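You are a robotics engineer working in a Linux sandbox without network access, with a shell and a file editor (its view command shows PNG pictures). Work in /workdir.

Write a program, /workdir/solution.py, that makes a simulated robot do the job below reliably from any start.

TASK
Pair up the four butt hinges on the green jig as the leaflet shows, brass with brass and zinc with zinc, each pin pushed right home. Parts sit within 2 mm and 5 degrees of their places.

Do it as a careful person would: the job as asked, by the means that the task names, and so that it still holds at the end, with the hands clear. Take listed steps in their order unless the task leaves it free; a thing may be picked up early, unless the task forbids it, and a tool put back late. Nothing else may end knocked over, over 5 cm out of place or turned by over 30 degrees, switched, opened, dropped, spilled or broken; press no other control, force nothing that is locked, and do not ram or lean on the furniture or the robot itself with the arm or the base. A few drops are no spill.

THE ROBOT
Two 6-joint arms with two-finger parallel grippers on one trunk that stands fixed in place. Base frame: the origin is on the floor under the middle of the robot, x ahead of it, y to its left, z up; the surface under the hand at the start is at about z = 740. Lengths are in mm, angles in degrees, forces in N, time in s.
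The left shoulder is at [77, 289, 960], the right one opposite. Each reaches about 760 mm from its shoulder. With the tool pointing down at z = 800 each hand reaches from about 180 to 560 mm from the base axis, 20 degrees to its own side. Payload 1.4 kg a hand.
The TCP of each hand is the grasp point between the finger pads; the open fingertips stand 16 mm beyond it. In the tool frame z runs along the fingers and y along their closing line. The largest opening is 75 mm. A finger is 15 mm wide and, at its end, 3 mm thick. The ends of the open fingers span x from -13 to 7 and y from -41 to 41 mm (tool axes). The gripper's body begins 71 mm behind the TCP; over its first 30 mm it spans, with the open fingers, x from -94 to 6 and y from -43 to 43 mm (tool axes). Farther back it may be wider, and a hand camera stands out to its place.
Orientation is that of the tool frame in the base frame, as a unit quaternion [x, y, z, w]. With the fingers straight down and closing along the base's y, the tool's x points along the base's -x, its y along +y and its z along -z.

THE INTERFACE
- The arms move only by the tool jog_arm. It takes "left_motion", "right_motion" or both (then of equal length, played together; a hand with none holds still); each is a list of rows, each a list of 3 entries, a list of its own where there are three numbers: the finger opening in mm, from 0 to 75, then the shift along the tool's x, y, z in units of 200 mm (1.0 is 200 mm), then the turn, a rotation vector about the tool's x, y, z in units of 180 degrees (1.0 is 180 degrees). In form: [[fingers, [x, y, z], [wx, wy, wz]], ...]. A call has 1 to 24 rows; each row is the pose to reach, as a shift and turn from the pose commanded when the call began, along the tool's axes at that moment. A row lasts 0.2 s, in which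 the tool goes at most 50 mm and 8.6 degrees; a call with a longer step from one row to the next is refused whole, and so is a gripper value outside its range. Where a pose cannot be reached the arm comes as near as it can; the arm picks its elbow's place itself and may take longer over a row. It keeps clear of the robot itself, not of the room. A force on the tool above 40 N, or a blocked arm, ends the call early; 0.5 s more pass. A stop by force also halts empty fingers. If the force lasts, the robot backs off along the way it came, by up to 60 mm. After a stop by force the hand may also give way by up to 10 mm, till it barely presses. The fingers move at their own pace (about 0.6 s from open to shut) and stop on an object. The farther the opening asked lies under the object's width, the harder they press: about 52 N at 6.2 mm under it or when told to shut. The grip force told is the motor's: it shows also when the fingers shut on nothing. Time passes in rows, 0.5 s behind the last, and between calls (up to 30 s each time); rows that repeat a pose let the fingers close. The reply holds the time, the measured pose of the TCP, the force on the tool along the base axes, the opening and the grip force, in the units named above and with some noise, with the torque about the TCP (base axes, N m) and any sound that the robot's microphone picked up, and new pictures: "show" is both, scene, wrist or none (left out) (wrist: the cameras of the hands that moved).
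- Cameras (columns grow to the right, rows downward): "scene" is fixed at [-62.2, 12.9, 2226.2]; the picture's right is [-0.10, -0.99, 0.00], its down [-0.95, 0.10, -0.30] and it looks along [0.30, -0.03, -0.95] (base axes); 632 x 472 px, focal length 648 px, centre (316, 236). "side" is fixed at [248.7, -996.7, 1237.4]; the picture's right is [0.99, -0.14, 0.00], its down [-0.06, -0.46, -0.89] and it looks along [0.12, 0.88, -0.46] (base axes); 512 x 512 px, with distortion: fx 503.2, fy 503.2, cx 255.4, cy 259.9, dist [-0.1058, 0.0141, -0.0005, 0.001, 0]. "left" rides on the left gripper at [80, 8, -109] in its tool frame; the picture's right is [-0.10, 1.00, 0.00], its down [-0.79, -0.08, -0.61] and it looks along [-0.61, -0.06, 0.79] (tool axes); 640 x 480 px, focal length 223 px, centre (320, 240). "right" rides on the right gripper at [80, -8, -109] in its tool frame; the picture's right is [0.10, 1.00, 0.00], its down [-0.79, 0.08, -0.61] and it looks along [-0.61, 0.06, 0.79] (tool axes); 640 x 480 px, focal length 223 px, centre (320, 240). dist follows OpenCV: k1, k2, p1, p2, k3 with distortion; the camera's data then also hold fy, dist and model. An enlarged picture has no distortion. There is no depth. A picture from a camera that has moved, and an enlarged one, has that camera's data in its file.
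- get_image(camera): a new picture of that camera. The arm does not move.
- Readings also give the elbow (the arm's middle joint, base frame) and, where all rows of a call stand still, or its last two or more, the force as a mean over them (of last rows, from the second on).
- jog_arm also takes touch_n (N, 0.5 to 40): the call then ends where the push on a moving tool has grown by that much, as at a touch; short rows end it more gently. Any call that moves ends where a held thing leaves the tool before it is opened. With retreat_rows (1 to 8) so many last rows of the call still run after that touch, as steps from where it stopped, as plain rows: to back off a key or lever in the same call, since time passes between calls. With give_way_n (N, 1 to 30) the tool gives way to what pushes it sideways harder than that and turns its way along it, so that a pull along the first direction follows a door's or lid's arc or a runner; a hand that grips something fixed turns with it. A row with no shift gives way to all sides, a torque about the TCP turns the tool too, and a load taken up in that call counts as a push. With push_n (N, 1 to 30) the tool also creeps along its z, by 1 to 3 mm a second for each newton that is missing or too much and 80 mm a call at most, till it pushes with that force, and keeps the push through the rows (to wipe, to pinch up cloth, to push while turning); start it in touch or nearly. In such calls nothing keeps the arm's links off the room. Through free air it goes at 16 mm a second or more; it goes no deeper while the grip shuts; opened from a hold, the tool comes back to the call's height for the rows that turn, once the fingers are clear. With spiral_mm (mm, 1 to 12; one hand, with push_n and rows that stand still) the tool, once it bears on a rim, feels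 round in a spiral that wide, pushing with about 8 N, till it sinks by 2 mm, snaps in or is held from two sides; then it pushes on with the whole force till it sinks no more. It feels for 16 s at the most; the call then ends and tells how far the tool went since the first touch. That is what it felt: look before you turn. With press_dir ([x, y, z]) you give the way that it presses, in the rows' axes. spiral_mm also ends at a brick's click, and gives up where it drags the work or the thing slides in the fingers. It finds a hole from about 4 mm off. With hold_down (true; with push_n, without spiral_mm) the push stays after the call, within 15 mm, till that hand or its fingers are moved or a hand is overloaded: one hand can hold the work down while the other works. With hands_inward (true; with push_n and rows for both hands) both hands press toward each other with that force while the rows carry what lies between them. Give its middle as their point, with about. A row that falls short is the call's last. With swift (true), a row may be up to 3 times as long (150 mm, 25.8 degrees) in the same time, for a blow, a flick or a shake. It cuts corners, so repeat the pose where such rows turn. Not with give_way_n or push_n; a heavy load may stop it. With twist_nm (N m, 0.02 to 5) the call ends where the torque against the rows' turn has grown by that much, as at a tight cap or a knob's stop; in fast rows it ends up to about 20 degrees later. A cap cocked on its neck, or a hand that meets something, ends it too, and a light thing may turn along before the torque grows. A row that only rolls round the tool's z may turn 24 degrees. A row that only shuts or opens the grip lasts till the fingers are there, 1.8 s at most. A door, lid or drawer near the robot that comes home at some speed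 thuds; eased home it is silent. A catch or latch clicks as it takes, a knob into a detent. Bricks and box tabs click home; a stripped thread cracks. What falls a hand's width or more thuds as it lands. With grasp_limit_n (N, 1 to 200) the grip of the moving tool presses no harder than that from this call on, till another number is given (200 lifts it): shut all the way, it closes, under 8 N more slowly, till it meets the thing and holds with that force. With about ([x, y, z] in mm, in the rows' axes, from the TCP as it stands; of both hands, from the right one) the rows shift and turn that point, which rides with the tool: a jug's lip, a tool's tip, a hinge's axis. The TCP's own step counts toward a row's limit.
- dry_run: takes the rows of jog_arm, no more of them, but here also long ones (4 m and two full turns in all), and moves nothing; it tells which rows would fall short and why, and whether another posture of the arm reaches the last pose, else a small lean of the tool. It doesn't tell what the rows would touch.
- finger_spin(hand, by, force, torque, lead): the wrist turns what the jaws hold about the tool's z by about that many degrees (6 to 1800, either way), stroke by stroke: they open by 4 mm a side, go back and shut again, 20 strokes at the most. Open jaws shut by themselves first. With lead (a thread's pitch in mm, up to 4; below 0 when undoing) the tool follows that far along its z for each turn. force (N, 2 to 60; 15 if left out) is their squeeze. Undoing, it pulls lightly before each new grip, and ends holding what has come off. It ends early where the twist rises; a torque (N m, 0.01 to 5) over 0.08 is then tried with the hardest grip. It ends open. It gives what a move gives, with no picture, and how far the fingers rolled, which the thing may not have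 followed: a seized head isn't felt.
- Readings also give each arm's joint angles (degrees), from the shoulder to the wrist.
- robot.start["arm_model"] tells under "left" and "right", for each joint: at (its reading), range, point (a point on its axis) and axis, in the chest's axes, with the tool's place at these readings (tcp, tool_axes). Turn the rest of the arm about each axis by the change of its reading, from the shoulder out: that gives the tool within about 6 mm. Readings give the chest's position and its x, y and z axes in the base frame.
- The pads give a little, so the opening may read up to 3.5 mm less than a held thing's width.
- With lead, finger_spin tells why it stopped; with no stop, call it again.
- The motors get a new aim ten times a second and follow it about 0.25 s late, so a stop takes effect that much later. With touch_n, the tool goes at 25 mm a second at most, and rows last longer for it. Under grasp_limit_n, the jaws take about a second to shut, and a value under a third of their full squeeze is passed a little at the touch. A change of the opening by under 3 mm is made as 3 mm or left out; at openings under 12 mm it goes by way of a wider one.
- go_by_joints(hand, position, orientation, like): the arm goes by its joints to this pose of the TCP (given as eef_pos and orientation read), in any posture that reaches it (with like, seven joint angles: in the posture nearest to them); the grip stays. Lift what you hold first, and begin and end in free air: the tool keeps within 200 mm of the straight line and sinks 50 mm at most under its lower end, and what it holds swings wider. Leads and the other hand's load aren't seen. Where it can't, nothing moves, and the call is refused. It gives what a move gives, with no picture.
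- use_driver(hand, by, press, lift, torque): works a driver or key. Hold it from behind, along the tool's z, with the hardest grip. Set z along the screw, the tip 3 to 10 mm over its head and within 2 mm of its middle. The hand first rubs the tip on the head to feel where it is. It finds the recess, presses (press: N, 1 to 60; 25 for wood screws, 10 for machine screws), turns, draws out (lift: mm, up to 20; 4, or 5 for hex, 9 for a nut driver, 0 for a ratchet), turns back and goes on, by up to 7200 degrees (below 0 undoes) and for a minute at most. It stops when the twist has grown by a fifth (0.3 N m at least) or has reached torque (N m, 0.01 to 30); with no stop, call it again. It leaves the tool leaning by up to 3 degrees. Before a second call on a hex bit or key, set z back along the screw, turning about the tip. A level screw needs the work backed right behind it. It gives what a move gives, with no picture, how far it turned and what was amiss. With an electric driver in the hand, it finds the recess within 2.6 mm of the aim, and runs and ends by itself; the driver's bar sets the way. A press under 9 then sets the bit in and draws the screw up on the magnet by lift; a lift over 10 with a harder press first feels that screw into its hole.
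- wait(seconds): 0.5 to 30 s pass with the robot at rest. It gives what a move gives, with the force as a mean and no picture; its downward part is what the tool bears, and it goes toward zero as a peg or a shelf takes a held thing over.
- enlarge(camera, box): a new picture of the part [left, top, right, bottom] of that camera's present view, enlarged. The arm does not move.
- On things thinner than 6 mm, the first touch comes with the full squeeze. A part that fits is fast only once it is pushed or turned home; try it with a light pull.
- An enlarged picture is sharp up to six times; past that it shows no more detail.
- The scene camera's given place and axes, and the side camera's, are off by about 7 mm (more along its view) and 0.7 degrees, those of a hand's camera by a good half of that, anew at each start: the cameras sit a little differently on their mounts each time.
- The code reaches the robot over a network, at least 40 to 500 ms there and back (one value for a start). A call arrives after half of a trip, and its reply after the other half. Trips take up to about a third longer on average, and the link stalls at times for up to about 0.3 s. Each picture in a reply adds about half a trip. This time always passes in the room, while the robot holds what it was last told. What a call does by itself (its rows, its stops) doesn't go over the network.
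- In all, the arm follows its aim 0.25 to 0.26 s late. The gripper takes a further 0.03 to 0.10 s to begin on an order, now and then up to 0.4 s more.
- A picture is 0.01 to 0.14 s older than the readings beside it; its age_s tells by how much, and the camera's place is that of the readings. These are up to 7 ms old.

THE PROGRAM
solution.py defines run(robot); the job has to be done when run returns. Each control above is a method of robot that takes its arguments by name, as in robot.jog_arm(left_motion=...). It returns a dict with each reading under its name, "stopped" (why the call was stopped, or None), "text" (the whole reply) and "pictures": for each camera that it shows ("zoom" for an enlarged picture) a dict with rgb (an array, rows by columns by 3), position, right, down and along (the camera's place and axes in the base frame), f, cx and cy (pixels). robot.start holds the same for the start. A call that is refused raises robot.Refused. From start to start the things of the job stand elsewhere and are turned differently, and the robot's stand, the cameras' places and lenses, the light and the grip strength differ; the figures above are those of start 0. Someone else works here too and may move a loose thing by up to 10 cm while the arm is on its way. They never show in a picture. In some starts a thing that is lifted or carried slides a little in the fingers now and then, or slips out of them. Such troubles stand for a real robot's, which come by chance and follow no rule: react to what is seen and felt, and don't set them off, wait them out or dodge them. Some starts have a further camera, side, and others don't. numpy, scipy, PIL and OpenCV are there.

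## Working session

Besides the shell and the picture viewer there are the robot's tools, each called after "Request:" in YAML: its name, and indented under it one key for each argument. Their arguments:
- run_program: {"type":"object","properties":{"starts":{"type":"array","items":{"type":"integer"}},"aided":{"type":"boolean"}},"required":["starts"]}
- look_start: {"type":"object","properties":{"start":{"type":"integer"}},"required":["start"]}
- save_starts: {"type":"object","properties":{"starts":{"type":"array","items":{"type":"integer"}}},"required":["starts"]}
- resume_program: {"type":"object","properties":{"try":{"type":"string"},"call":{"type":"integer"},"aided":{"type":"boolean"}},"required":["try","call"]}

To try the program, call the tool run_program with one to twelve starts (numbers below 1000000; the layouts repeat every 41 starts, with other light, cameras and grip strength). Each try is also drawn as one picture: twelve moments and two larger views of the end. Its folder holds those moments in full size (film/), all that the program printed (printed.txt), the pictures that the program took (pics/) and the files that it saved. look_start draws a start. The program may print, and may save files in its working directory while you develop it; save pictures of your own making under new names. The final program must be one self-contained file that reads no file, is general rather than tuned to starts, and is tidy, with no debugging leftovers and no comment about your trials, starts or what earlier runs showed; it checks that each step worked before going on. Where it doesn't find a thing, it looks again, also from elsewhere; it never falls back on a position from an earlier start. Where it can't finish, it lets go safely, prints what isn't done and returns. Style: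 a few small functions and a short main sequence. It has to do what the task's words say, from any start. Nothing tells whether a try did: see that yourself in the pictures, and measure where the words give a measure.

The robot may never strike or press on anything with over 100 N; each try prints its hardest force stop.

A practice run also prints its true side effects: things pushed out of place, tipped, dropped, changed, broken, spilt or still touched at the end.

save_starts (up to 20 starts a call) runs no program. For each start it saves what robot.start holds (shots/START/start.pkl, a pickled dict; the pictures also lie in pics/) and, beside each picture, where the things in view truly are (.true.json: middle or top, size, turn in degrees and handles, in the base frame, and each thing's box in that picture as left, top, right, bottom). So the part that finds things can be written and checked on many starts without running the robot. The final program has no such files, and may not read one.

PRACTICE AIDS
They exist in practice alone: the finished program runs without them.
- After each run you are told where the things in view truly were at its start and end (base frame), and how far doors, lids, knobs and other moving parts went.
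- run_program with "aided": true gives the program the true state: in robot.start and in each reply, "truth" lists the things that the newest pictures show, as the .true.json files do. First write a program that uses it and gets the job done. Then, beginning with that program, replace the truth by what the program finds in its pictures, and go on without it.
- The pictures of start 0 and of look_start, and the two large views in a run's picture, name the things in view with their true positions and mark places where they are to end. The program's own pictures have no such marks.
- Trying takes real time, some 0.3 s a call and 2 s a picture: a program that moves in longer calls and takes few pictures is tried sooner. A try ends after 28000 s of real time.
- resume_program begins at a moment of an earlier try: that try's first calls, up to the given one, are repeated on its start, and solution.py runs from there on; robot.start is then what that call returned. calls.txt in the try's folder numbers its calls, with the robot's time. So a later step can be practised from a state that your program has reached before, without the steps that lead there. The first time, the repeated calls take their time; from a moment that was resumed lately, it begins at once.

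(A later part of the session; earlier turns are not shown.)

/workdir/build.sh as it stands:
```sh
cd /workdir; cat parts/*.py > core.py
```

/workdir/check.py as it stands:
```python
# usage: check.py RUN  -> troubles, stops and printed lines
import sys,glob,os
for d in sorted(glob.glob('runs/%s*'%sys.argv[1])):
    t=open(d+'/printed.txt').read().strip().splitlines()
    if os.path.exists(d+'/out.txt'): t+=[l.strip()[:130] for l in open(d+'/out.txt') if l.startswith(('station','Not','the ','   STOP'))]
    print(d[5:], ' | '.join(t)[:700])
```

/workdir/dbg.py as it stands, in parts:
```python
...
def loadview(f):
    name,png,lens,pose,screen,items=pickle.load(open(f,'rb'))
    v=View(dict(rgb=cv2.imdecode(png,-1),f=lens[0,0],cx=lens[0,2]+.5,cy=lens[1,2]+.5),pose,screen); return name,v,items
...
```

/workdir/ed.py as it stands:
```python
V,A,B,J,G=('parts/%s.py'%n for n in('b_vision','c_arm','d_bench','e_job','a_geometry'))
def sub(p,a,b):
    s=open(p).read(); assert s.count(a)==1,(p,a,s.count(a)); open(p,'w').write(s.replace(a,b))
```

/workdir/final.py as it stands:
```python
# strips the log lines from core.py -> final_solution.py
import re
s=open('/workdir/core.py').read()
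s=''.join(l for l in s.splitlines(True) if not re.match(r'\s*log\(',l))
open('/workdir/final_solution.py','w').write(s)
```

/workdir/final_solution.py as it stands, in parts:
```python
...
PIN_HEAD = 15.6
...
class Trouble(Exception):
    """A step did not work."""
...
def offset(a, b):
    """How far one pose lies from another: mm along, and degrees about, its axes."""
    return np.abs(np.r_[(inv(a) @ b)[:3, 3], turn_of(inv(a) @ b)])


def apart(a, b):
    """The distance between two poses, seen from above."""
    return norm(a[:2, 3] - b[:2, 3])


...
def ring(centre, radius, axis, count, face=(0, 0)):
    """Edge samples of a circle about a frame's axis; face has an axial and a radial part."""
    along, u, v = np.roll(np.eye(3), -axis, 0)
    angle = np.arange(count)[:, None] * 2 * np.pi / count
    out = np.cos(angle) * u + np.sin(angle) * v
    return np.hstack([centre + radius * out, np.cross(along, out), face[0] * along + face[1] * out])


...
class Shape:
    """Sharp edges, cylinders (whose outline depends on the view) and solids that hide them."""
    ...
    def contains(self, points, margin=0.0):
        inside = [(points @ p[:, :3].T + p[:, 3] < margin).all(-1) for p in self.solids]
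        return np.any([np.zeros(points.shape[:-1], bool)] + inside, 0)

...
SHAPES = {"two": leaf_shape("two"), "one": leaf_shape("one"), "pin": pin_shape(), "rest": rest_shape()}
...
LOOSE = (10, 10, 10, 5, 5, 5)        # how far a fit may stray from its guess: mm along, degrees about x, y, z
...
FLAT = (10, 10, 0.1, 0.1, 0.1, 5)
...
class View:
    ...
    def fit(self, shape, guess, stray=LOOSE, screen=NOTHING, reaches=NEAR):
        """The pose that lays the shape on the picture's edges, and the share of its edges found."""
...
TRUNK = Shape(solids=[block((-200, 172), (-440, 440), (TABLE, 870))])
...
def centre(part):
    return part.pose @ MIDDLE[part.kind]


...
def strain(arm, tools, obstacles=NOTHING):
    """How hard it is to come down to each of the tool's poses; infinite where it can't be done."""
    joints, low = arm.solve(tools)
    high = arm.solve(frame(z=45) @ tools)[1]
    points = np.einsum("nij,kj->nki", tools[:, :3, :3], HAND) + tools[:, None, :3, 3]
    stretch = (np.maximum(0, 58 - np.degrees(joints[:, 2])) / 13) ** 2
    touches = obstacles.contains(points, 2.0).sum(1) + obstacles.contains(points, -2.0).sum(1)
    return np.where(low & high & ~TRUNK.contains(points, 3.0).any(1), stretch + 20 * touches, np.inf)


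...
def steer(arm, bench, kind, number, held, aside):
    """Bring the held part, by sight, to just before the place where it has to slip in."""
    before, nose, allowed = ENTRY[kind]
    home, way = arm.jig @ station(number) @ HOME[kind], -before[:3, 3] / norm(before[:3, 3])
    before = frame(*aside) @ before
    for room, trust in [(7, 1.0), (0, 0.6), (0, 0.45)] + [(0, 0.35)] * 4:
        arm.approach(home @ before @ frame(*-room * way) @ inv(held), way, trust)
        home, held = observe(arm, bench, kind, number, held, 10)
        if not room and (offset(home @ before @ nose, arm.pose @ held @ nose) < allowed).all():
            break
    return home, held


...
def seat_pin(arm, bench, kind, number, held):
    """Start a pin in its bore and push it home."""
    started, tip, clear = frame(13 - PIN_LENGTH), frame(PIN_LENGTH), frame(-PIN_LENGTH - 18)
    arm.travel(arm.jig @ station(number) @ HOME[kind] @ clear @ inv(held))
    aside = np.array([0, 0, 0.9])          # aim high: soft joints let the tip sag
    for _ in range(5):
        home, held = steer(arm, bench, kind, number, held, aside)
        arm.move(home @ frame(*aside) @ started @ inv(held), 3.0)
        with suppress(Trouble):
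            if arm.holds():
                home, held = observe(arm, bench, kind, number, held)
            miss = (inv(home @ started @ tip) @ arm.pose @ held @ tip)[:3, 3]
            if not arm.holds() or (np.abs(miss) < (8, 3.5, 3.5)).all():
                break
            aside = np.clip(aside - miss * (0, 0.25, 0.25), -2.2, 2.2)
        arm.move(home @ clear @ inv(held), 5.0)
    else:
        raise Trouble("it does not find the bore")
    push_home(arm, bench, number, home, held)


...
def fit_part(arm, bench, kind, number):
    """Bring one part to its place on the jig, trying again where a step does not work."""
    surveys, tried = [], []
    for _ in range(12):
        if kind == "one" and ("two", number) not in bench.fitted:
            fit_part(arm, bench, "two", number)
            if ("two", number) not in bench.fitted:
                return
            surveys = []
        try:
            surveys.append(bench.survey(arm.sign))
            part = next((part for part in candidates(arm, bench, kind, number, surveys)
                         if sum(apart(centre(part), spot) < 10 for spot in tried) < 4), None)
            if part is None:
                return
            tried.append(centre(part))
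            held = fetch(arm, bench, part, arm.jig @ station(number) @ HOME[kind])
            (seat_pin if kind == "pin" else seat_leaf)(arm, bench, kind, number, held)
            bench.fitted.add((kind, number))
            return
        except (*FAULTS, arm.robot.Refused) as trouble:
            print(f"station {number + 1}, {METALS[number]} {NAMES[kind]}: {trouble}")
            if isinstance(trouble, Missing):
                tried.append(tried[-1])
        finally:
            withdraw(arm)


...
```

```bash
cd /workdir && python3 - <<'E'
from ed import *
sub(B,'''    return np.where(low & high & ~TRUNK.contains(points, 3.0).any(1), stretch + 20 * touches, np.inf)
''','''    blocked, cramped = (TRUNK.contains(points, margin).any(1) for margin in (3.0, 10.0))
    return np.where(low & high & ~blocked, stretch + 20 * touches + 1.5 * cramped, np.inf)
''')
sub(J,'''        if not room and (offset(home @ before @ nose, arm.pose @ held @ nose) < allowed).all():
            break
    return home, held
''','''        excess = offset(home @ before @ nose, arm.pose @ held @ nose) - allowed
        if not room and excess.max() < 0:
            break
    if excess[:3].max() > 5:
        raise Trouble("the hand does not get there")
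    return home, held
''')
sub(J,"aside = np.array([0, 0, 0.9])  ","aside = np.array([0, 0, 2.0])  ")
sub(J,"(np.abs(miss) < (8, 3.5, 3.5)).all()","(np.abs(miss) < (8, 5, 6)).all()")
sub(J,"aside = np.clip(aside - miss * (0, 0.25, 0.25), -2.2, 2.2)","aside = np.clip(aside - np.clip(miss, -3.5, 3.5) * (0, 0.25, 0.35), (0, -2.2, -1), (0, 2.2, 4.5))")
sub(J,"if sum(apart(centre(part), spot) < 10 for spot in tried) < 4), None)","if sum(norm((centre(part) - spot)[:3, 3]) < 10 for spot in tried) < 4), None)")
E
sh build.sh; python3 final.py; python3 lint.py final_solution.py
cat > z37.py <<'E'
# pins on rest: scene scores with old and new pin model
import glob
from dbg import *
new=SHAPES['pin']; old=Shape([ring((-PIN_HEAD,0,0),4.0,0,20),ring((-12.5,0,0),7.0,0,32),ring((0,0,0),7.0,0,32),ring((74.6,0,0),2.3,0,16,(1,1))],new.rods,new.solids)
res={'parts':[],'locate':[]}
for d in sorted(glob.glob('runs/029*')):
    k=None
    for l in open(d+'/out.txt'):
        w=l.split()
        if len(w)>3 and w[2]=='=====': k=w[3]
        if len(w)>4 and w[2] in res and k=='pin':
            _,v,it=loadview('%s/v%03d.pkl'%(d,int(w[3][1:])))
            for i in it[:1]: res[w[2]].append([v.fit(s,i[1],FLAT if w[2]=='parts' else LOOSE)[1] for s in (old,new)])
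for k,r in res.items():
    r=np.array(r); r=r[r[:,0]>.45]; print(k,len(r),'mean',r.mean(0).round(3).tolist(),'min',r.min(0).round(3).tolist(),'worst drop %.2f'%(r[:,0]-r[:,1]).max())
E
python3 z37.py
```

```text
undefined set()
parts 51 mean [0.655, 0.629] min [0.515, 0.456] worst drop 0.07
locate 112 mean [0.813, 0.808] min [0.505, 0.444] worst drop 0.06
```

Request:
run_program:
  starts: [95,56,123,125,126,129,131,133,135,136,138,141]

```text
start 95: the program ran to its end; ended at 1081 s after 456 calls; force stops 0; side effects: none; picture: runs/030_start95/film.png
truly, at the start (base frame, mm): brass two-knuckle leaf middle [395.0, 163.0, 747.0], turned -166.0 degrees; brass one-knuckle leaf middle [328.0, 56.0, 747.0], turned 151.0 degrees; brass hinge pin middle [562.0, 248.0, 766.0], turned -102.0 degrees; brass two-knuckle leaf middle [435.0, 296.0, 747.0], turned 108.0 degrees; brass one-knuckle leaf middle [313.0, 352.0, 747.0], turned -134.0 degrees; brass hinge pin middle [552.0, 199.0, 766.0], turned -102.0 degrees; zinc two-knuckle leaf middle [479.0, -379.0, 747.0], turned -107.0 degrees; zinc one-knuckle leaf middle [342.0, -192.0, 747.0], turned 113.0 degrees; zinc hinge pin middle [650.0, -268.0, 766.0], turned -82.0 degrees; zinc two-knuckle leaf middle [605.0, -502.0, 747.0], turned 121.0 degrees; zinc one-knuckle leaf middle [386.0, -537.0, 747.0], turned -27.0 degrees; zinc hinge pin middle [657.0, -317.0, 766.0], turned -82.0 degrees; brass pin rest middle [562.0, 222.0, 753.0], turned -102.0 degrees; zinc pin rest middle [659.0, -291.0, 753.0], turned -82.0 degrees
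truly, at the end (base frame, mm): brass two-knuckle leaf middle [485.0, 78.0, 777.0], turned -89.0 degrees; brass one-knuckle leaf middle [485.0, 40.0, 777.0], turned -90.0 degrees; brass hinge pin middle [477.0, -47.0, 777.0], turned -89.0 degrees; brass two-knuckle leaf middle [485.0, -28.0, 777.0], turned -89.0 degrees; brass one-knuckle leaf middle [485.0, -66.0, 777.0], turned -90.0 degrees; brass hinge pin middle [477.0, 59.0, 777.0], turned -89.0 degrees; zinc two-knuckle leaf middle [485.0, -134.0, 777.0], turned -89.0 degrees; zinc one-knuckle leaf middle [485.0, -172.0, 777.0], turned -90.0 degrees; zinc hinge pin middle [477.0, -153.0, 777.0], turned -90.0 degrees; zinc two-knuckle leaf middle [485.0, -240.0, 777.0], turned -89.0 degrees; zinc one-knuckle leaf middle [485.0, -278.0, 777.0], turned -90.0 degrees; zinc hinge pin middle [477.0, -259.0, 777.0], turned -89.0 degrees

start 56: the program ran to its end; ended at 1138 s after 478 calls; force stops 0; side effects: none; picture: runs/030_start56/film.png
truly, at the start (base frame, mm): brass two-knuckle leaf middle [368.0, 165.0, 747.0], turned 173.0 degrees; brass one-knuckle leaf middle [252.0, 182.0, 747.0], turned -40.0 degrees; brass hinge pin middle [539.0, 253.0, 766.0], turned -88.0 degrees; brass two-knuckle leaf middle [452.0, 363.0, 747.0], turned 1.0 degrees; brass one-knuckle leaf middle [305.0, 308.0, 747.0], turned 75.0 degrees; brass hinge pin middle [541.0, 203.0, 766.0], turned -88.0 degrees; zinc two-knuckle leaf middle [391.0, -408.0, 747.0], turned -82.0 degrees; zinc one-knuckle leaf middle [282.0, -322.0, 747.0], turned 11.0 degrees; zinc hinge pin middle [590.0, -324.0, 766.0], turned -89.0 degrees; zinc two-knuckle leaf middle [445.0, -570.0, 747.0], turned 62.0 degrees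; zinc one-knuckle leaf middle [321.0, -565.0, 747.0], turned -159.0 degrees; zinc hinge pin middle [591.0, -374.0, 766.0], turned -89.0 degrees; brass pin rest middle [545.0, 228.0, 753.0], turned -88.0 degrees
truly, at the end (base frame, mm): brass two-knuckle leaf middle [435.0, 78.0, 777.0], turned -90.0 degrees; brass one-knuckle leaf middle [435.0, 39.0, 777.0], turned -90.0 degrees; brass hinge pin middle [427.0, -47.0, 777.0], turned -89.0 degrees; brass two-knuckle leaf middle [435.0, -28.0, 777.0], turned -90.0 degrees; brass one-knuckle leaf middle [435.0, -66.0, 777.0], turned -90.0 degrees; brass hinge pin middle [427.0, 59.0, 777.0], turned -90.0 degrees; zinc two-knuckle leaf middle [435.0, -134.0, 777.0], turned -90.0 degrees; zinc one-knuckle leaf middle [435.0, -172.0, 777.0], turned -90.0 degrees; zinc hinge pin middle [427.0, -153.0, 777.0], turned -90.0 degrees; zinc two-knuckle leaf middle [435.0, -240.0, 777.0], turned -89.0 degrees; zinc one-knuckle leaf middle [435.0, -279.0, 777.0], turned -90.0 degrees; zinc hinge pin middle [427.0, -259.0, 777.0], turned -90.0 degrees

start 123: the program ran to its end; ended at 747 s after 367 calls; force stops 0; side effects: none; picture: runs/030_start123/film.png
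truly, at the start (base frame, mm): brass two-knuckle leaf middle [309.0, 99.0, 747.0], turned -77.0 degrees; brass one-knuckle leaf middle [333.0, 202.0, 747.0], turned -99.0 degrees; brass hinge pin middle [502.0, 301.0, 766.0], turned -93.0 degrees; brass two-knuckle leaf middle [481.0, 393.0, 747.0], turned -71.0 degrees; brass one-knuckle leaf middle [376.0, 450.0, 747.0], turned -166.0 degrees; brass hinge pin middle [500.0, 251.0, 766.0], turned -93.0 degrees; zinc two-knuckle leaf middle [295.0, -211.0, 747.0], turned -99.0 degrees; zinc one-knuckle leaf middle [257.0, -340.0, 747.0], turned 61.0 degrees; zinc hinge pin middle [559.0, -346.0, 766.0], turned -82.0 degrees; zinc two-knuckle leaf middle [366.0, -398.0, 747.0], turned -161.0 degrees; zinc one-knuckle leaf middle [352.0, -530.0, 747.0], turned -43.0 degrees; zinc hinge pin middle [566.0, -395.0, 766.0], turned -82.0 degrees; brass pin rest middle [506.0, 275.0, 753.0], turned -93.0 degrees; zinc pin rest middle [568.0, -370.0, 753.0], turned -82.0 degrees
truly, at the end (base frame, mm): brass two-knuckle leaf middle [435.0, 129.0, 777.0], turned -89.0 degrees; brass one-knuckle leaf middle [435.0, 90.0, 777.0], turned -90.0 degrees; brass hinge pin middle [427.0, 3.0, 777.0], turned -90.0 degrees; brass two-knuckle leaf middle [435.0, 23.0, 777.0], turned -89.0 degrees; brass one-knuckle leaf middle [435.0, -16.0, 777.0], turned -90.0 degrees; brass hinge pin middle [427.0, 109.0, 777.0], turned -89.0 degrees; zinc two-knuckle leaf middle [435.0, -83.0, 777.0], turned -90.0 degrees; zinc one-knuckle leaf middle [435.0, -122.0, 777.0], turned -90.0 degrees; zinc hinge pin middle [427.0, -103.0, 777.0], turned -90.0 degrees; zinc two-knuckle leaf middle [435.0, -189.0, 777.0], turned -89.0 degrees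; zinc one-knuckle leaf middle [435.0, -228.0, 777.0], turned -90.0 degrees; zinc hinge pin middle [427.0, -209.0, 777.0], turned -89.0 degrees

start 125: the program ran to its end; ended at 1135 s after 514 calls; force stops 0; side effects: none; picture: runs/030_start125/film.png
truly, at the start (base frame, mm): brass two-knuckle leaf middle [479.0, 265.0, 747.0], turned -144.0 degrees; brass one-knuckle leaf middle [404.0, 161.0, 747.0], turned 6.0 degrees; brass hinge pin middle [712.0, 328.0, 766.0], turned -69.0 degrees; brass two-knuckle leaf middle [501.0, 373.0, 747.0], turned 43.0 degrees; brass one-knuckle leaf middle [373.0, 280.0, 747.0], turned -7.0 degrees; brass hinge pin middle [730.0, 281.0, 766.0], turned -69.0 degrees; zinc two-knuckle leaf middle [432.0, -307.0, 747.0], turned 110.0 degrees; zinc one-knuckle leaf middle [376.0, -97.0, 747.0], turned 114.0 degrees; zinc hinge pin middle [624.0, -313.0, 766.0], turned -104.0 degrees; zinc two-knuckle leaf middle [513.0, -476.0, 747.0], turned 7.0 degrees; zinc one-knuckle leaf middle [391.0, -410.0, 747.0], turned -175.0 degrees; zinc hinge pin middle [612.0, -361.0, 766.0], turned -104.0 degrees; zinc pin rest middle [624.0, -339.0, 753.0], turned -104.0 degrees
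truly, at the end (base frame, mm): brass two-knuckle leaf middle [535.0, 179.0, 777.0], turned -90.0 degrees; brass one-knuckle leaf middle [535.0, 140.0, 777.0], turned -90.0 degrees; brass hinge pin middle [527.0, 53.0, 777.0], turned -89.0 degrees; brass two-knuckle leaf middle [535.0, 72.0, 777.0], turned -89.0 degrees; brass one-knuckle leaf middle [535.0, 34.0, 777.0], turned -90.0 degrees; brass hinge pin middle [527.0, 159.0, 777.0], turned -90.0 degrees; zinc two-knuckle leaf middle [535.0, -33.0, 777.0], turned -90.0 degrees; zinc one-knuckle leaf middle [535.0, -72.0, 777.0], turned -90.0 degrees; zinc hinge pin middle [527.0, -53.0, 777.0], turned -90.0 degrees; zinc two-knuckle leaf middle [535.0, -140.0, 777.0], turned -90.0 degrees; zinc one-knuckle leaf middle [535.0, -178.0, 777.0], turned -90.0 degrees; zinc hinge pin middle [527.0, -159.0, 777.0], turned -89.0 degrees

start 126: the program ran to its end; ended at 886 s after 371 calls; force stops 0; side effects: none; picture: runs/030_start126/film.png
truly, at the start (base frame, mm): brass two-knuckle leaf middle [384.0, 165.0, 747.0], turned 134.0 degrees; brass one-knuckle leaf middle [269.0, 65.0, 747.0], turned 105.0 degrees; brass hinge pin middle [548.0, 252.0, 766.0], turned -59.0 degrees; brass two-knuckle leaf middle [411.0, 273.0, 747.0], turned -22.0 degrees; brass one-knuckle leaf middle [264.0, 271.0, 747.0], turned 39.0 degrees; brass hinge pin middle [574.0, 209.0, 766.0], turned -59.0 degrees; zinc two-knuckle leaf middle [386.0, -365.0, 747.0], turned 174.0 degrees; zinc one-knuckle leaf middle [306.0, -228.0, 747.0], turned -4.0 degrees; zinc hinge pin middle [541.0, -369.0, 766.0], turned -89.0 degrees; zinc two-knuckle leaf middle [457.0, -509.0, 747.0], turned -120.0 degrees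; zinc one-knuckle leaf middle [278.0, -385.0, 747.0], turned -54.0 degrees; zinc hinge pin middle [542.0, -419.0, 766.0], turned -89.0 degrees; butt hinge leaflet middle [641.0, -104.0, 873.0], turned -80.0 degrees; zinc pin rest middle [547.0, -394.0, 753.0], turned -89.0 degrees; brass pin rest middle [566.0, 233.0, 753.0], turned -59.0 degrees
truly, at the end (base frame, mm): brass two-knuckle leaf middle [435.0, 78.0, 777.0], turned -89.0 degrees; brass one-knuckle leaf middle [435.0, 40.0, 777.0], turned -90.0 degrees; brass hinge pin middle [427.0, -47.0, 777.0], turned -89.0 degrees; brass two-knuckle leaf middle [435.0, -28.0, 777.0], turned -89.0 degrees; brass one-knuckle leaf middle [435.0, -66.0, 777.0], turned -90.0 degrees; brass hinge pin middle [427.0, 59.0, 777.0], turned -90.0 degrees; zinc two-knuckle leaf middle [435.0, -134.0, 777.0], turned -89.0 degrees; zinc one-knuckle leaf middle [435.0, -172.0, 777.0], turned -90.0 degrees; zinc hinge pin middle [427.0, -153.0, 777.0], turned -89.0 degrees; zinc two-knuckle leaf middle [435.0, -240.0, 777.0], turned -89.0 degrees; zinc one-knuckle leaf middle [435.0, -278.0, 777.0], turned -90.0 degrees; zinc hinge pin middle [427.0, -259.0, 777.0], turned -89.0 degrees

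start 129: the program ran to its end; ended at 992 s after 417 calls; force stops 0; side effects: none; picture: runs/030_start129/film.png
truly, at the start (base frame, mm): brass two-knuckle leaf middle [385.0, 171.0, 747.0], turned -71.0 degrees; brass one-knuckle leaf middle [276.0, 45.0, 747.0], turned 112.0 degrees; brass hinge pin middle [525.0, 290.0, 766.0], turned -98.0 degrees; brass two-knuckle leaf middle [365.0, 328.0, 747.0], turned -174.0 degrees; brass one-knuckle leaf middle [285.0, 168.0, 747.0], turned -92.0 degrees; brass hinge pin middle [518.0, 240.0, 766.0], turned -98.0 degrees; zinc two-knuckle leaf middle [379.0, -421.0, 747.0], turned 71.0 degrees; zinc one-knuckle leaf middle [326.0, -168.0, 747.0], turned 6.0 degrees; zinc hinge pin middle [561.0, -347.0, 766.0], turned -92.0 degrees; zinc two-knuckle leaf middle [388.0, -552.0, 747.0], turned -3.0 degrees; zinc one-knuckle leaf middle [281.0, -540.0, 747.0], turned -48.0 degrees; zinc hinge pin middle [559.0, -397.0, 766.0], turned -92.0 degrees; zinc pin rest middle [566.0, -372.0, 753.0], turned -92.0 degrees; brass pin rest middle [527.0, 264.0, 753.0], turned -98.0 degrees; butt hinge leaflet middle [676.0, -73.0, 873.0], turned -76.0 degrees
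truly, at the end (base frame, mm): brass two-knuckle leaf middle [435.0, 78.0, 777.0], turned -89.0 degrees; brass one-knuckle leaf middle [435.0, 40.0, 777.0], turned -90.0 degrees; brass hinge pin middle [427.0, -47.0, 777.0], turned -89.0 degrees; brass two-knuckle leaf middle [435.0, -28.0, 777.0], turned -89.0 degrees; brass one-knuckle leaf middle [435.0, -66.0, 777.0], turned -90.0 degrees; brass hinge pin middle [427.0, 59.0, 777.0], turned -89.0 degrees; zinc two-knuckle leaf middle [435.0, -134.0, 777.0], turned -89.0 degrees; zinc one-knuckle leaf middle [435.0, -172.0, 777.0], turned -90.0 degrees; zinc hinge pin middle [427.0, -153.0, 777.0], turned -90.0 degrees; zinc two-knuckle leaf middle [435.0, -240.0, 777.0], turned -89.0 degrees; zinc one-knuckle leaf middle [435.0, -278.0, 777.0], turned -90.0 degrees; zinc hinge pin middle [427.0, -259.0, 777.0], turned -90.0 degrees

start 131: the program ran to its end; ended at 896 s after 403 calls; force stops 0; side effects: none; picture: runs/030_start131/film.png
truly, at the start (base frame, mm): brass two-knuckle leaf middle [318.0, 194.0, 747.0], turned 97.0 degrees; brass one-knuckle leaf middle [285.0, 329.0, 747.0], turned -153.0 degrees; brass hinge pin middle [515.0, 454.0, 766.0], turned -100.0 degrees; brass two-knuckle leaf middle [405.0, 479.0, 747.0], turned -64.0 degrees; brass one-knuckle leaf middle [278.0, 509.0, 747.0], turned 135.0 degrees; brass hinge pin middle [506.0, 405.0, 766.0], turned -100.0 degrees; zinc two-knuckle leaf middle [361.0, -174.0, 747.0], turned -102.0 degrees; zinc one-knuckle leaf middle [303.0, -19.0, 747.0], turned 96.0 degrees; zinc hinge pin middle [578.0, -200.0, 766.0], turned -122.0 degrees; zinc two-knuckle leaf middle [362.0, -290.0, 747.0], turned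 -106.0 degrees; zinc one-knuckle leaf middle [268.0, -278.0, 747.0], turned -174.0 degrees; zinc hinge pin middle [551.0, -242.0, 766.0], turned -122.0 degrees; butt hinge leaflet middle [618.0, 121.0, 873.0], turned -89.0 degrees; zinc pin rest middle [569.0, -224.0, 753.0], turned -122.0 degrees; brass pin rest middle [516.0, 429.0, 753.0], turned -100.0 degrees
truly, at the end (base frame, mm): brass two-knuckle leaf middle [435.0, 279.0, 777.0], turned -89.0 degrees; brass one-knuckle leaf middle [435.0, 240.0, 777.0], turned -90.0 degrees; brass hinge pin middle [427.0, 153.0, 777.0], turned -89.0 degrees; brass two-knuckle leaf middle [435.0, 173.0, 777.0], turned -89.0 degrees; brass one-knuckle leaf middle [435.0, 134.0, 777.0], turned -90.0 degrees; brass hinge pin middle [427.0, 259.0, 777.0], turned -90.0 degrees; zinc two-knuckle leaf middle [435.0, 67.0, 777.0], turned -90.0 degrees; zinc one-knuckle leaf middle [435.0, 28.0, 777.0], turned -90.0 degrees; zinc hinge pin middle [427.0, 47.0, 777.0], turned -90.0 degrees; zinc two-knuckle leaf middle [435.0, -39.0, 777.0], turned -89.0 degrees; zinc one-knuckle leaf middle [435.0, -78.0, 777.0], turned -90.0 degrees; zinc hinge pin middle [427.0, -59.0, 777.0], turned -89.0 degrees; brass pin rest middle [516.0, 428.0, 753.0], turned -100.0 degrees

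start 133: the program ran to its end; ended at 767 s after 396 calls; force stops 0; side effects: none; picture: runs/030_start133/film.png
truly, at the start (base frame, mm): brass two-knuckle leaf middle [389.0, 371.0, 747.0], turned 173.0 degrees; brass one-knuckle leaf middle [321.0, 210.0, 747.0], turned -111.0 degrees; brass hinge pin middle [505.0, 378.0, 766.0], turned -83.0 degrees; brass two-knuckle leaf middle [387.0, 472.0, 747.0], turned 99.0 degrees; brass one-knuckle leaf middle [295.0, 363.0, 747.0], turned 177.0 degrees; brass hinge pin middle [511.0, 328.0, 766.0], turned -83.0 degrees; zinc two-knuckle leaf middle [309.0, -129.0, 747.0], turned 108.0 degrees; zinc one-knuckle leaf middle [360.0, -224.0, 747.0], turned -115.0 degrees; zinc hinge pin middle [524.0, -220.0, 766.0], turned -79.0 degrees; zinc two-knuckle leaf middle [374.0, -322.0, 747.0], turned -81.0 degrees; zinc one-knuckle leaf middle [325.0, -415.0, 747.0], turned 115.0 degrees; zinc hinge pin middle [533.0, -269.0, 766.0], turned -79.0 degrees; brass pin rest middle [513.0, 354.0, 753.0], turned -83.0 degrees; zinc pin rest middle [534.0, -243.0, 753.0], turned -79.0 degrees; butt hinge leaflet middle [723.0, 181.0, 873.0], turned -75.0 degrees
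truly, at the end (base frame, mm): brass two-knuckle leaf middle [435.0, 228.0, 777.0], turned -90.0 degrees; brass one-knuckle leaf middle [435.0, 190.0, 777.0], turned -90.0 degrees; brass hinge pin middle [427.0, 103.0, 777.0], turned -90.0 degrees; brass two-knuckle leaf middle [435.0, 122.0, 777.0], turned -90.0 degrees; brass one-knuckle leaf middle [435.0, 84.0, 777.0], turned -90.0 degrees; brass hinge pin middle [427.0, 209.0, 777.0], turned -90.0 degrees; zinc two-knuckle leaf middle [435.0, 16.0, 777.0], turned -89.0 degrees; zinc one-knuckle leaf middle [435.0, -22.0, 777.0], turned -90.0 degrees; zinc hinge pin middle [427.0, -3.0, 777.0], turned -89.0 degrees; zinc two-knuckle leaf middle [435.0, -89.0, 777.0], turned -90.0 degrees; zinc one-knuckle leaf middle [435.0, -128.0, 777.0], turned -91.0 degrees; zinc hinge pin middle [427.0, -109.0, 777.0], turned -90.0 degrees

start 135: the program ran to its end; ended at 916 s after 396 calls; force stops 0; side effects: none; picture: runs/030_start135/film.png
truly, at the start (base frame, mm): brass two-knuckle leaf middle [399.0, 228.0, 747.0], turned -7.0 degrees; brass one-knuckle leaf middle [286.0, 207.0, 747.0], turned 167.0 degrees; brass hinge pin middle [504.0, 278.0, 766.0], turned -101.0 degrees; brass two-knuckle leaf middle [434.0, 371.0, 747.0], turned -115.0 degrees; brass one-knuckle leaf middle [310.0, 319.0, 747.0], turned -25.0 degrees; brass hinge pin middle [495.0, 229.0, 766.0], turned -101.0 degrees; zinc two-knuckle leaf middle [422.0, -356.0, 747.0], turned -101.0 degrees; zinc one-knuckle leaf middle [287.0, -283.0, 747.0], turned -104.0 degrees; zinc hinge pin middle [613.0, -264.0, 766.0], turned -91.0 degrees; zinc two-knuckle leaf middle [526.0, -445.0, 747.0], turned -178.0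 degrees; zinc one-knuckle leaf middle [437.0, -526.0, 747.0], turned 48.0 degrees; zinc hinge pin middle [612.0, -314.0, 766.0], turned -91.0 degrees; brass pin rest middle [505.0, 253.0, 753.0], turned -101.0 degrees
truly, at the end (base frame, mm): brass two-knuckle leaf middle [435.0, 128.0, 777.0], turned -89.0 degrees; brass one-knuckle leaf middle [435.0, 90.0, 777.0], turned -90.0 degrees; brass hinge pin middle [427.0, 3.0, 777.0], turned -90.0 degrees; brass two-knuckle leaf middle [435.0, 22.0, 777.0], turned -89.0 degrees; brass one-knuckle leaf middle [435.0, -16.0, 777.0], turned -90.0 degrees; brass hinge pin middle [427.0, 109.0, 777.0], turned -89.0 degrees; zinc two-knuckle leaf middle [435.0, -83.0, 777.0], turned -90.0 degrees; zinc one-knuckle leaf middle [435.0, -122.0, 777.0], turned -91.0 degrees; zinc hinge pin middle [427.0, -103.0, 777.0], turned -90.0 degrees; zinc two-knuckle leaf middle [435.0, -190.0, 777.0], turned -89.0 degrees; zinc one-knuckle leaf middle [435.0, -228.0, 777.0], turned -91.0 degrees; zinc hinge pin middle [427.0, -209.0, 777.0], turned -90.0 degrees

start 136: the program ran to its end; ended at 854 s after 411 calls; force stops 0; side effects: none; picture: runs/030_start136/film.png
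truly, at the start (base frame, mm): brass two-knuckle leaf middle [395.0, 163.0, 747.0], turned -166.0 degrees; brass one-knuckle leaf middle [328.0, 56.0, 747.0], turned 151.0 degrees; brass hinge pin middle [562.0, 248.0, 766.0], turned -102.0 degrees; brass two-knuckle leaf middle [435.0, 296.0, 747.0], turned 108.0 degrees; brass one-knuckle leaf middle [313.0, 352.0, 747.0], turned -134.0 degrees; brass hinge pin middle [552.0, 199.0, 766.0], turned -102.0 degrees; zinc two-knuckle leaf middle [479.0, -379.0, 747.0], turned -107.0 degrees; zinc one-knuckle leaf middle [342.0, -192.0, 747.0], turned 113.0 degrees; zinc hinge pin middle [650.0, -268.0, 766.0], turned -82.0 degrees; zinc two-knuckle leaf middle [605.0, -502.0, 747.0], turned 121.0 degrees; zinc one-knuckle leaf middle [386.0, -537.0, 747.0], turned -27.0 degrees; zinc hinge pin middle [657.0, -317.0, 766.0], turned -82.0 degrees; brass pin rest middle [562.0, 222.0, 753.0], turned -102.0 degrees; zinc pin rest middle [659.0, -291.0, 753.0], turned -82.0 degrees
truly, at the end (base frame, mm): brass two-knuckle leaf middle [485.0, 78.0, 777.0], turned -89.0 degrees; brass one-knuckle leaf middle [485.0, 40.0, 777.0], turned -90.0 degrees; brass hinge pin middle [477.0, -47.0, 777.0], turned -89.0 degrees; brass two-knuckle leaf middle [485.0, -28.0, 777.0], turned -89.0 degrees; brass one-knuckle leaf middle [485.0, -66.0, 777.0], turned -90.0 degrees; brass hinge pin middle [477.0, 59.0, 777.0], turned -90.0 degrees; zinc two-knuckle leaf middle [485.0, -134.0, 777.0], turned -89.0 degrees; zinc one-knuckle leaf middle [485.0, -172.0, 777.0], turned -90.0 degrees; zinc hinge pin middle [477.0, -153.0, 777.0], turned -90.0 degrees; zinc two-knuckle leaf middle [485.0, -240.0, 777.0], turned -89.0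 degrees; zinc one-knuckle leaf middle [485.0, -278.0, 777.0], turned -90.0 degrees; zinc hinge pin middle [477.0, -259.0, 777.0], turned -90.0 degrees

start 138: the program ran to its end; ended at 877 s after 457 calls; force stops 0; side effects: none; picture: runs/030_start138/film.png
truly, at the start (base frame, mm): brass two-knuckle leaf middle [368.0, 165.0, 747.0], turned 173.0 degrees; brass one-knuckle leaf middle [252.0, 182.0, 747.0], turned -40.0 degrees; brass hinge pin middle [539.0, 253.0, 766.0], turned -88.0 degrees; brass two-knuckle leaf middle [452.0, 363.0, 747.0], turned 1.0 degrees; brass one-knuckle leaf middle [305.0, 308.0, 747.0], turned 75.0 degrees; brass hinge pin middle [541.0, 203.0, 766.0], turned -88.0 degrees; zinc two-knuckle leaf middle [391.0, -408.0, 747.0], turned -82.0 degrees; zinc one-knuckle leaf middle [282.0, -322.0, 747.0], turned 11.0 degrees; zinc hinge pin middle [590.0, -324.0, 766.0], turned -89.0 degrees; zinc two-knuckle leaf middle [445.0, -570.0, 747.0], turned 62.0 degrees; zinc one-knuckle leaf middle [321.0, -565.0, 747.0], turned -159.0 degrees; zinc hinge pin middle [591.0, -374.0, 766.0], turned -89.0 degrees; brass pin rest middle [545.0, 228.0, 753.0], turned -88.0 degrees; zinc pin rest middle [596.0, -349.0, 753.0], turned -89.0 degrees
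truly, at the end (base frame, mm): brass two-knuckle leaf middle [435.0, 78.0, 777.0], turned -90.0 degrees; brass one-knuckle leaf middle [435.0, 40.0, 777.0], turned -90.0 degrees; brass hinge pin middle [427.0, -47.0, 777.0], turned -90.0 degrees; brass two-knuckle leaf middle [435.0, -28.0, 777.0], turned -89.0 degrees; brass one-knuckle leaf middle [435.0, -66.0, 777.0], turned -90.0 degrees; brass hinge pin middle [427.0, 59.0, 777.0], turned -90.0 degrees; zinc two-knuckle leaf middle [435.0, -134.0, 777.0], turned -90.0 degrees; zinc one-knuckle leaf middle [435.0, -172.0, 777.0], turned -90.0 degrees; zinc hinge pin middle [427.0, -153.0, 777.0], turned -90.0 degrees; zinc two-knuckle leaf middle [435.0, -240.0, 777.0], turned -89.0 degrees; zinc one-knuckle leaf middle [435.0, -278.0, 777.0], turned -90.0 degrees; zinc hinge pin middle [427.0, -259.0, 777.0], turned -90.0 degrees

start 141: the program ran to its end; ended at 871 s after 385 calls; force stops 0; side effects: none; picture: runs/030_start141/film.png
truly, at the start (base frame, mm): brass two-knuckle leaf middle [390.0, 228.0, 747.0], turned -78.0 degrees; brass one-knuckle leaf middle [424.0, 415.0, 747.0], turned -74.0 degrees; brass hinge pin middle [652.0, 354.0, 766.0], turned -84.0 degrees; brass two-knuckle leaf middle [532.0, 392.0, 747.0], turned -114.0 degrees; brass one-knuckle leaf middle [468.0, 554.0, 747.0], turned 112.0 degrees; brass hinge pin middle [657.0, 304.0, 766.0], turned -84.0 degrees; zinc two-knuckle leaf middle [508.0, -216.0, 747.0], turned 161.0 degrees; zinc one-knuckle leaf middle [389.0, -113.0, 747.0], turned -103.0 degrees; zinc hinge pin middle [674.0, -167.0, 766.0], turned -109.0 degrees; zinc two-knuckle leaf middle [492.0, -350.0, 747.0], turned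 115.0 degrees; zinc one-knuckle leaf middle [380.0, -299.0, 747.0], turned -60.0 degrees; zinc hinge pin middle [657.0, -214.0, 766.0], turned -109.0 degrees; zinc pin rest middle [671.0, -192.0, 753.0], turned -109.0 degrees
truly, at the end (base frame, mm): brass two-knuckle leaf middle [535.0, 279.0, 777.0], turned -90.0 degrees; brass one-knuckle leaf middle [535.0, 240.0, 777.0], turned -90.0 degrees; brass hinge pin middle [527.0, 153.0, 777.0], turned -90.0 degrees; brass two-knuckle leaf middle [535.0, 172.0, 777.0], turned -90.0 degrees; brass one-knuckle leaf middle [535.0, 134.0, 777.0], turned -90.0 degrees; brass hinge pin middle [527.0, 259.0, 777.0], turned -90.0 degrees; zinc two-knuckle leaf middle [535.0, 66.0, 777.0], turned -89.0 degrees; zinc one-knuckle leaf middle [535.0, 28.0, 777.0], turned -90.0 degrees; zinc hinge pin middle [527.0, 47.0, 777.0], turned -90.0 degrees; zinc two-knuckle leaf middle [535.0, -40.0, 777.0], turned -89.0 degrees; zinc one-knuckle leaf middle [535.0, -78.0, 777.0], turned -90.0 degrees; zinc hinge pin middle [527.0, -59.0, 777.0], turned -90.0 degrees
```

```bash
cd /workdir; cp final_solution.py keep/solution_030.py; python3 check.py 030 | sed 's/; the commanded pose is now the measured one//g' | cut -c1-330
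python3 - <<'E'
import glob,re
for d in sorted(glob.glob('runs/030*')):
    k=None; s=d[14:]+':'
    for l in open(d+'/out.txt'):
        w=l.split()
        if len(w)>3 and w[2]=='=====':
            k=w[3]
            if k=='pin': s+=' |'
        if k=='pin' and len(w)>4 and w[2]=='home':
            x=float(w[4][1:]); s+='.' if x<-79 else 'B' if x<-70 else 'I' if x<-55 else ''
        if k=='pin' and len(w)>4 and w[2]=='inspect': s+='(%s)'%w[4][1:]
    print(s)
E
```

```text
030_start123 
030_start125 STOP stopped in row 11 (left hand): the held thing left the tool | station 2, brass two-knuckle leaf: stopped in row 11 (left hand): the held thing left the tool; the commanded pose is now the meas | STOP stopped in row 1 (right hand): the held thing left the tool | station 3, zinc two-knuckle leaf: stopped in row 1
030_start126 station 2, brass two-knuckle leaf: it is not where it was
030_start129 STOP stopped in row 8 (left hand): the held thing left the tool | station 1, brass one-knuckle leaf: it is not in the fingers
030_start131 
030_start133 
030_start135 STOP stopped in row 15 (left hand): the held thing left the tool | station 1, brass one-knuckle leaf: stopped in row 15 (left hand): the held thing left the tool; the commanded pose is now the meas | STOP stopped in row 6 (left hand): the held thing left the tool | station 1, brass one-knuckle leaf: stopped in row 6
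030_start136 
030_start138 
030_start141 
030_start56 STOP stopped in row 8 (left hand): the held thing left the tool | station 2, brass two-knuckle leaf: it is not in the fingers | station 1, brass one-knuckle leaf: it does not lie flat on its pegs
030_start95 station 3, zinc two-knuckle leaf: it is not where it was
123: |...I(-0.3) |..I(-1.1)(-0.3) |..I(-0.5) |..I(-0.6)
125: |..I(-0.9) | |..I(-1.0)(-0.4) |..I(-0.6) |..I(-0.4)
126: |..I(-0.4) |..I(-0.2) |..I(-0.3) |...I(-0.4)
129: |....I(-0.0) |..I(-0.3) |..I(-0.4) |..I(-0.4)
131: |..I(-0.1) |..I(-0.2) |..I(-0.4) |..I(-0.4)
133: |..I(-0.6) |..I(-0.5) |..I(-0.3) |..I(-0.7)
135: |...I(-0.3) |..I(-0.6) |...I(-0.5) |..I(-0.4)
136: |..I(-0.2) |..I(-0.2) |..I(-0.7) |...I(-0.9)
138: |..I(-0.4) |...I(-0.3) |...I(-0.4) |...I(-0.4)
141: |..I(-0.8) |..I(-0.9) |...I(-0.9) |..I(-1.0)
56: |...I(-0.7) |...B....B..I(-0.4) |..I(-0.3) |..I(-0.3)
95: |..I(-0.4) |...I(-0.2) |..I(-0.3) |..I(-0.4)
```

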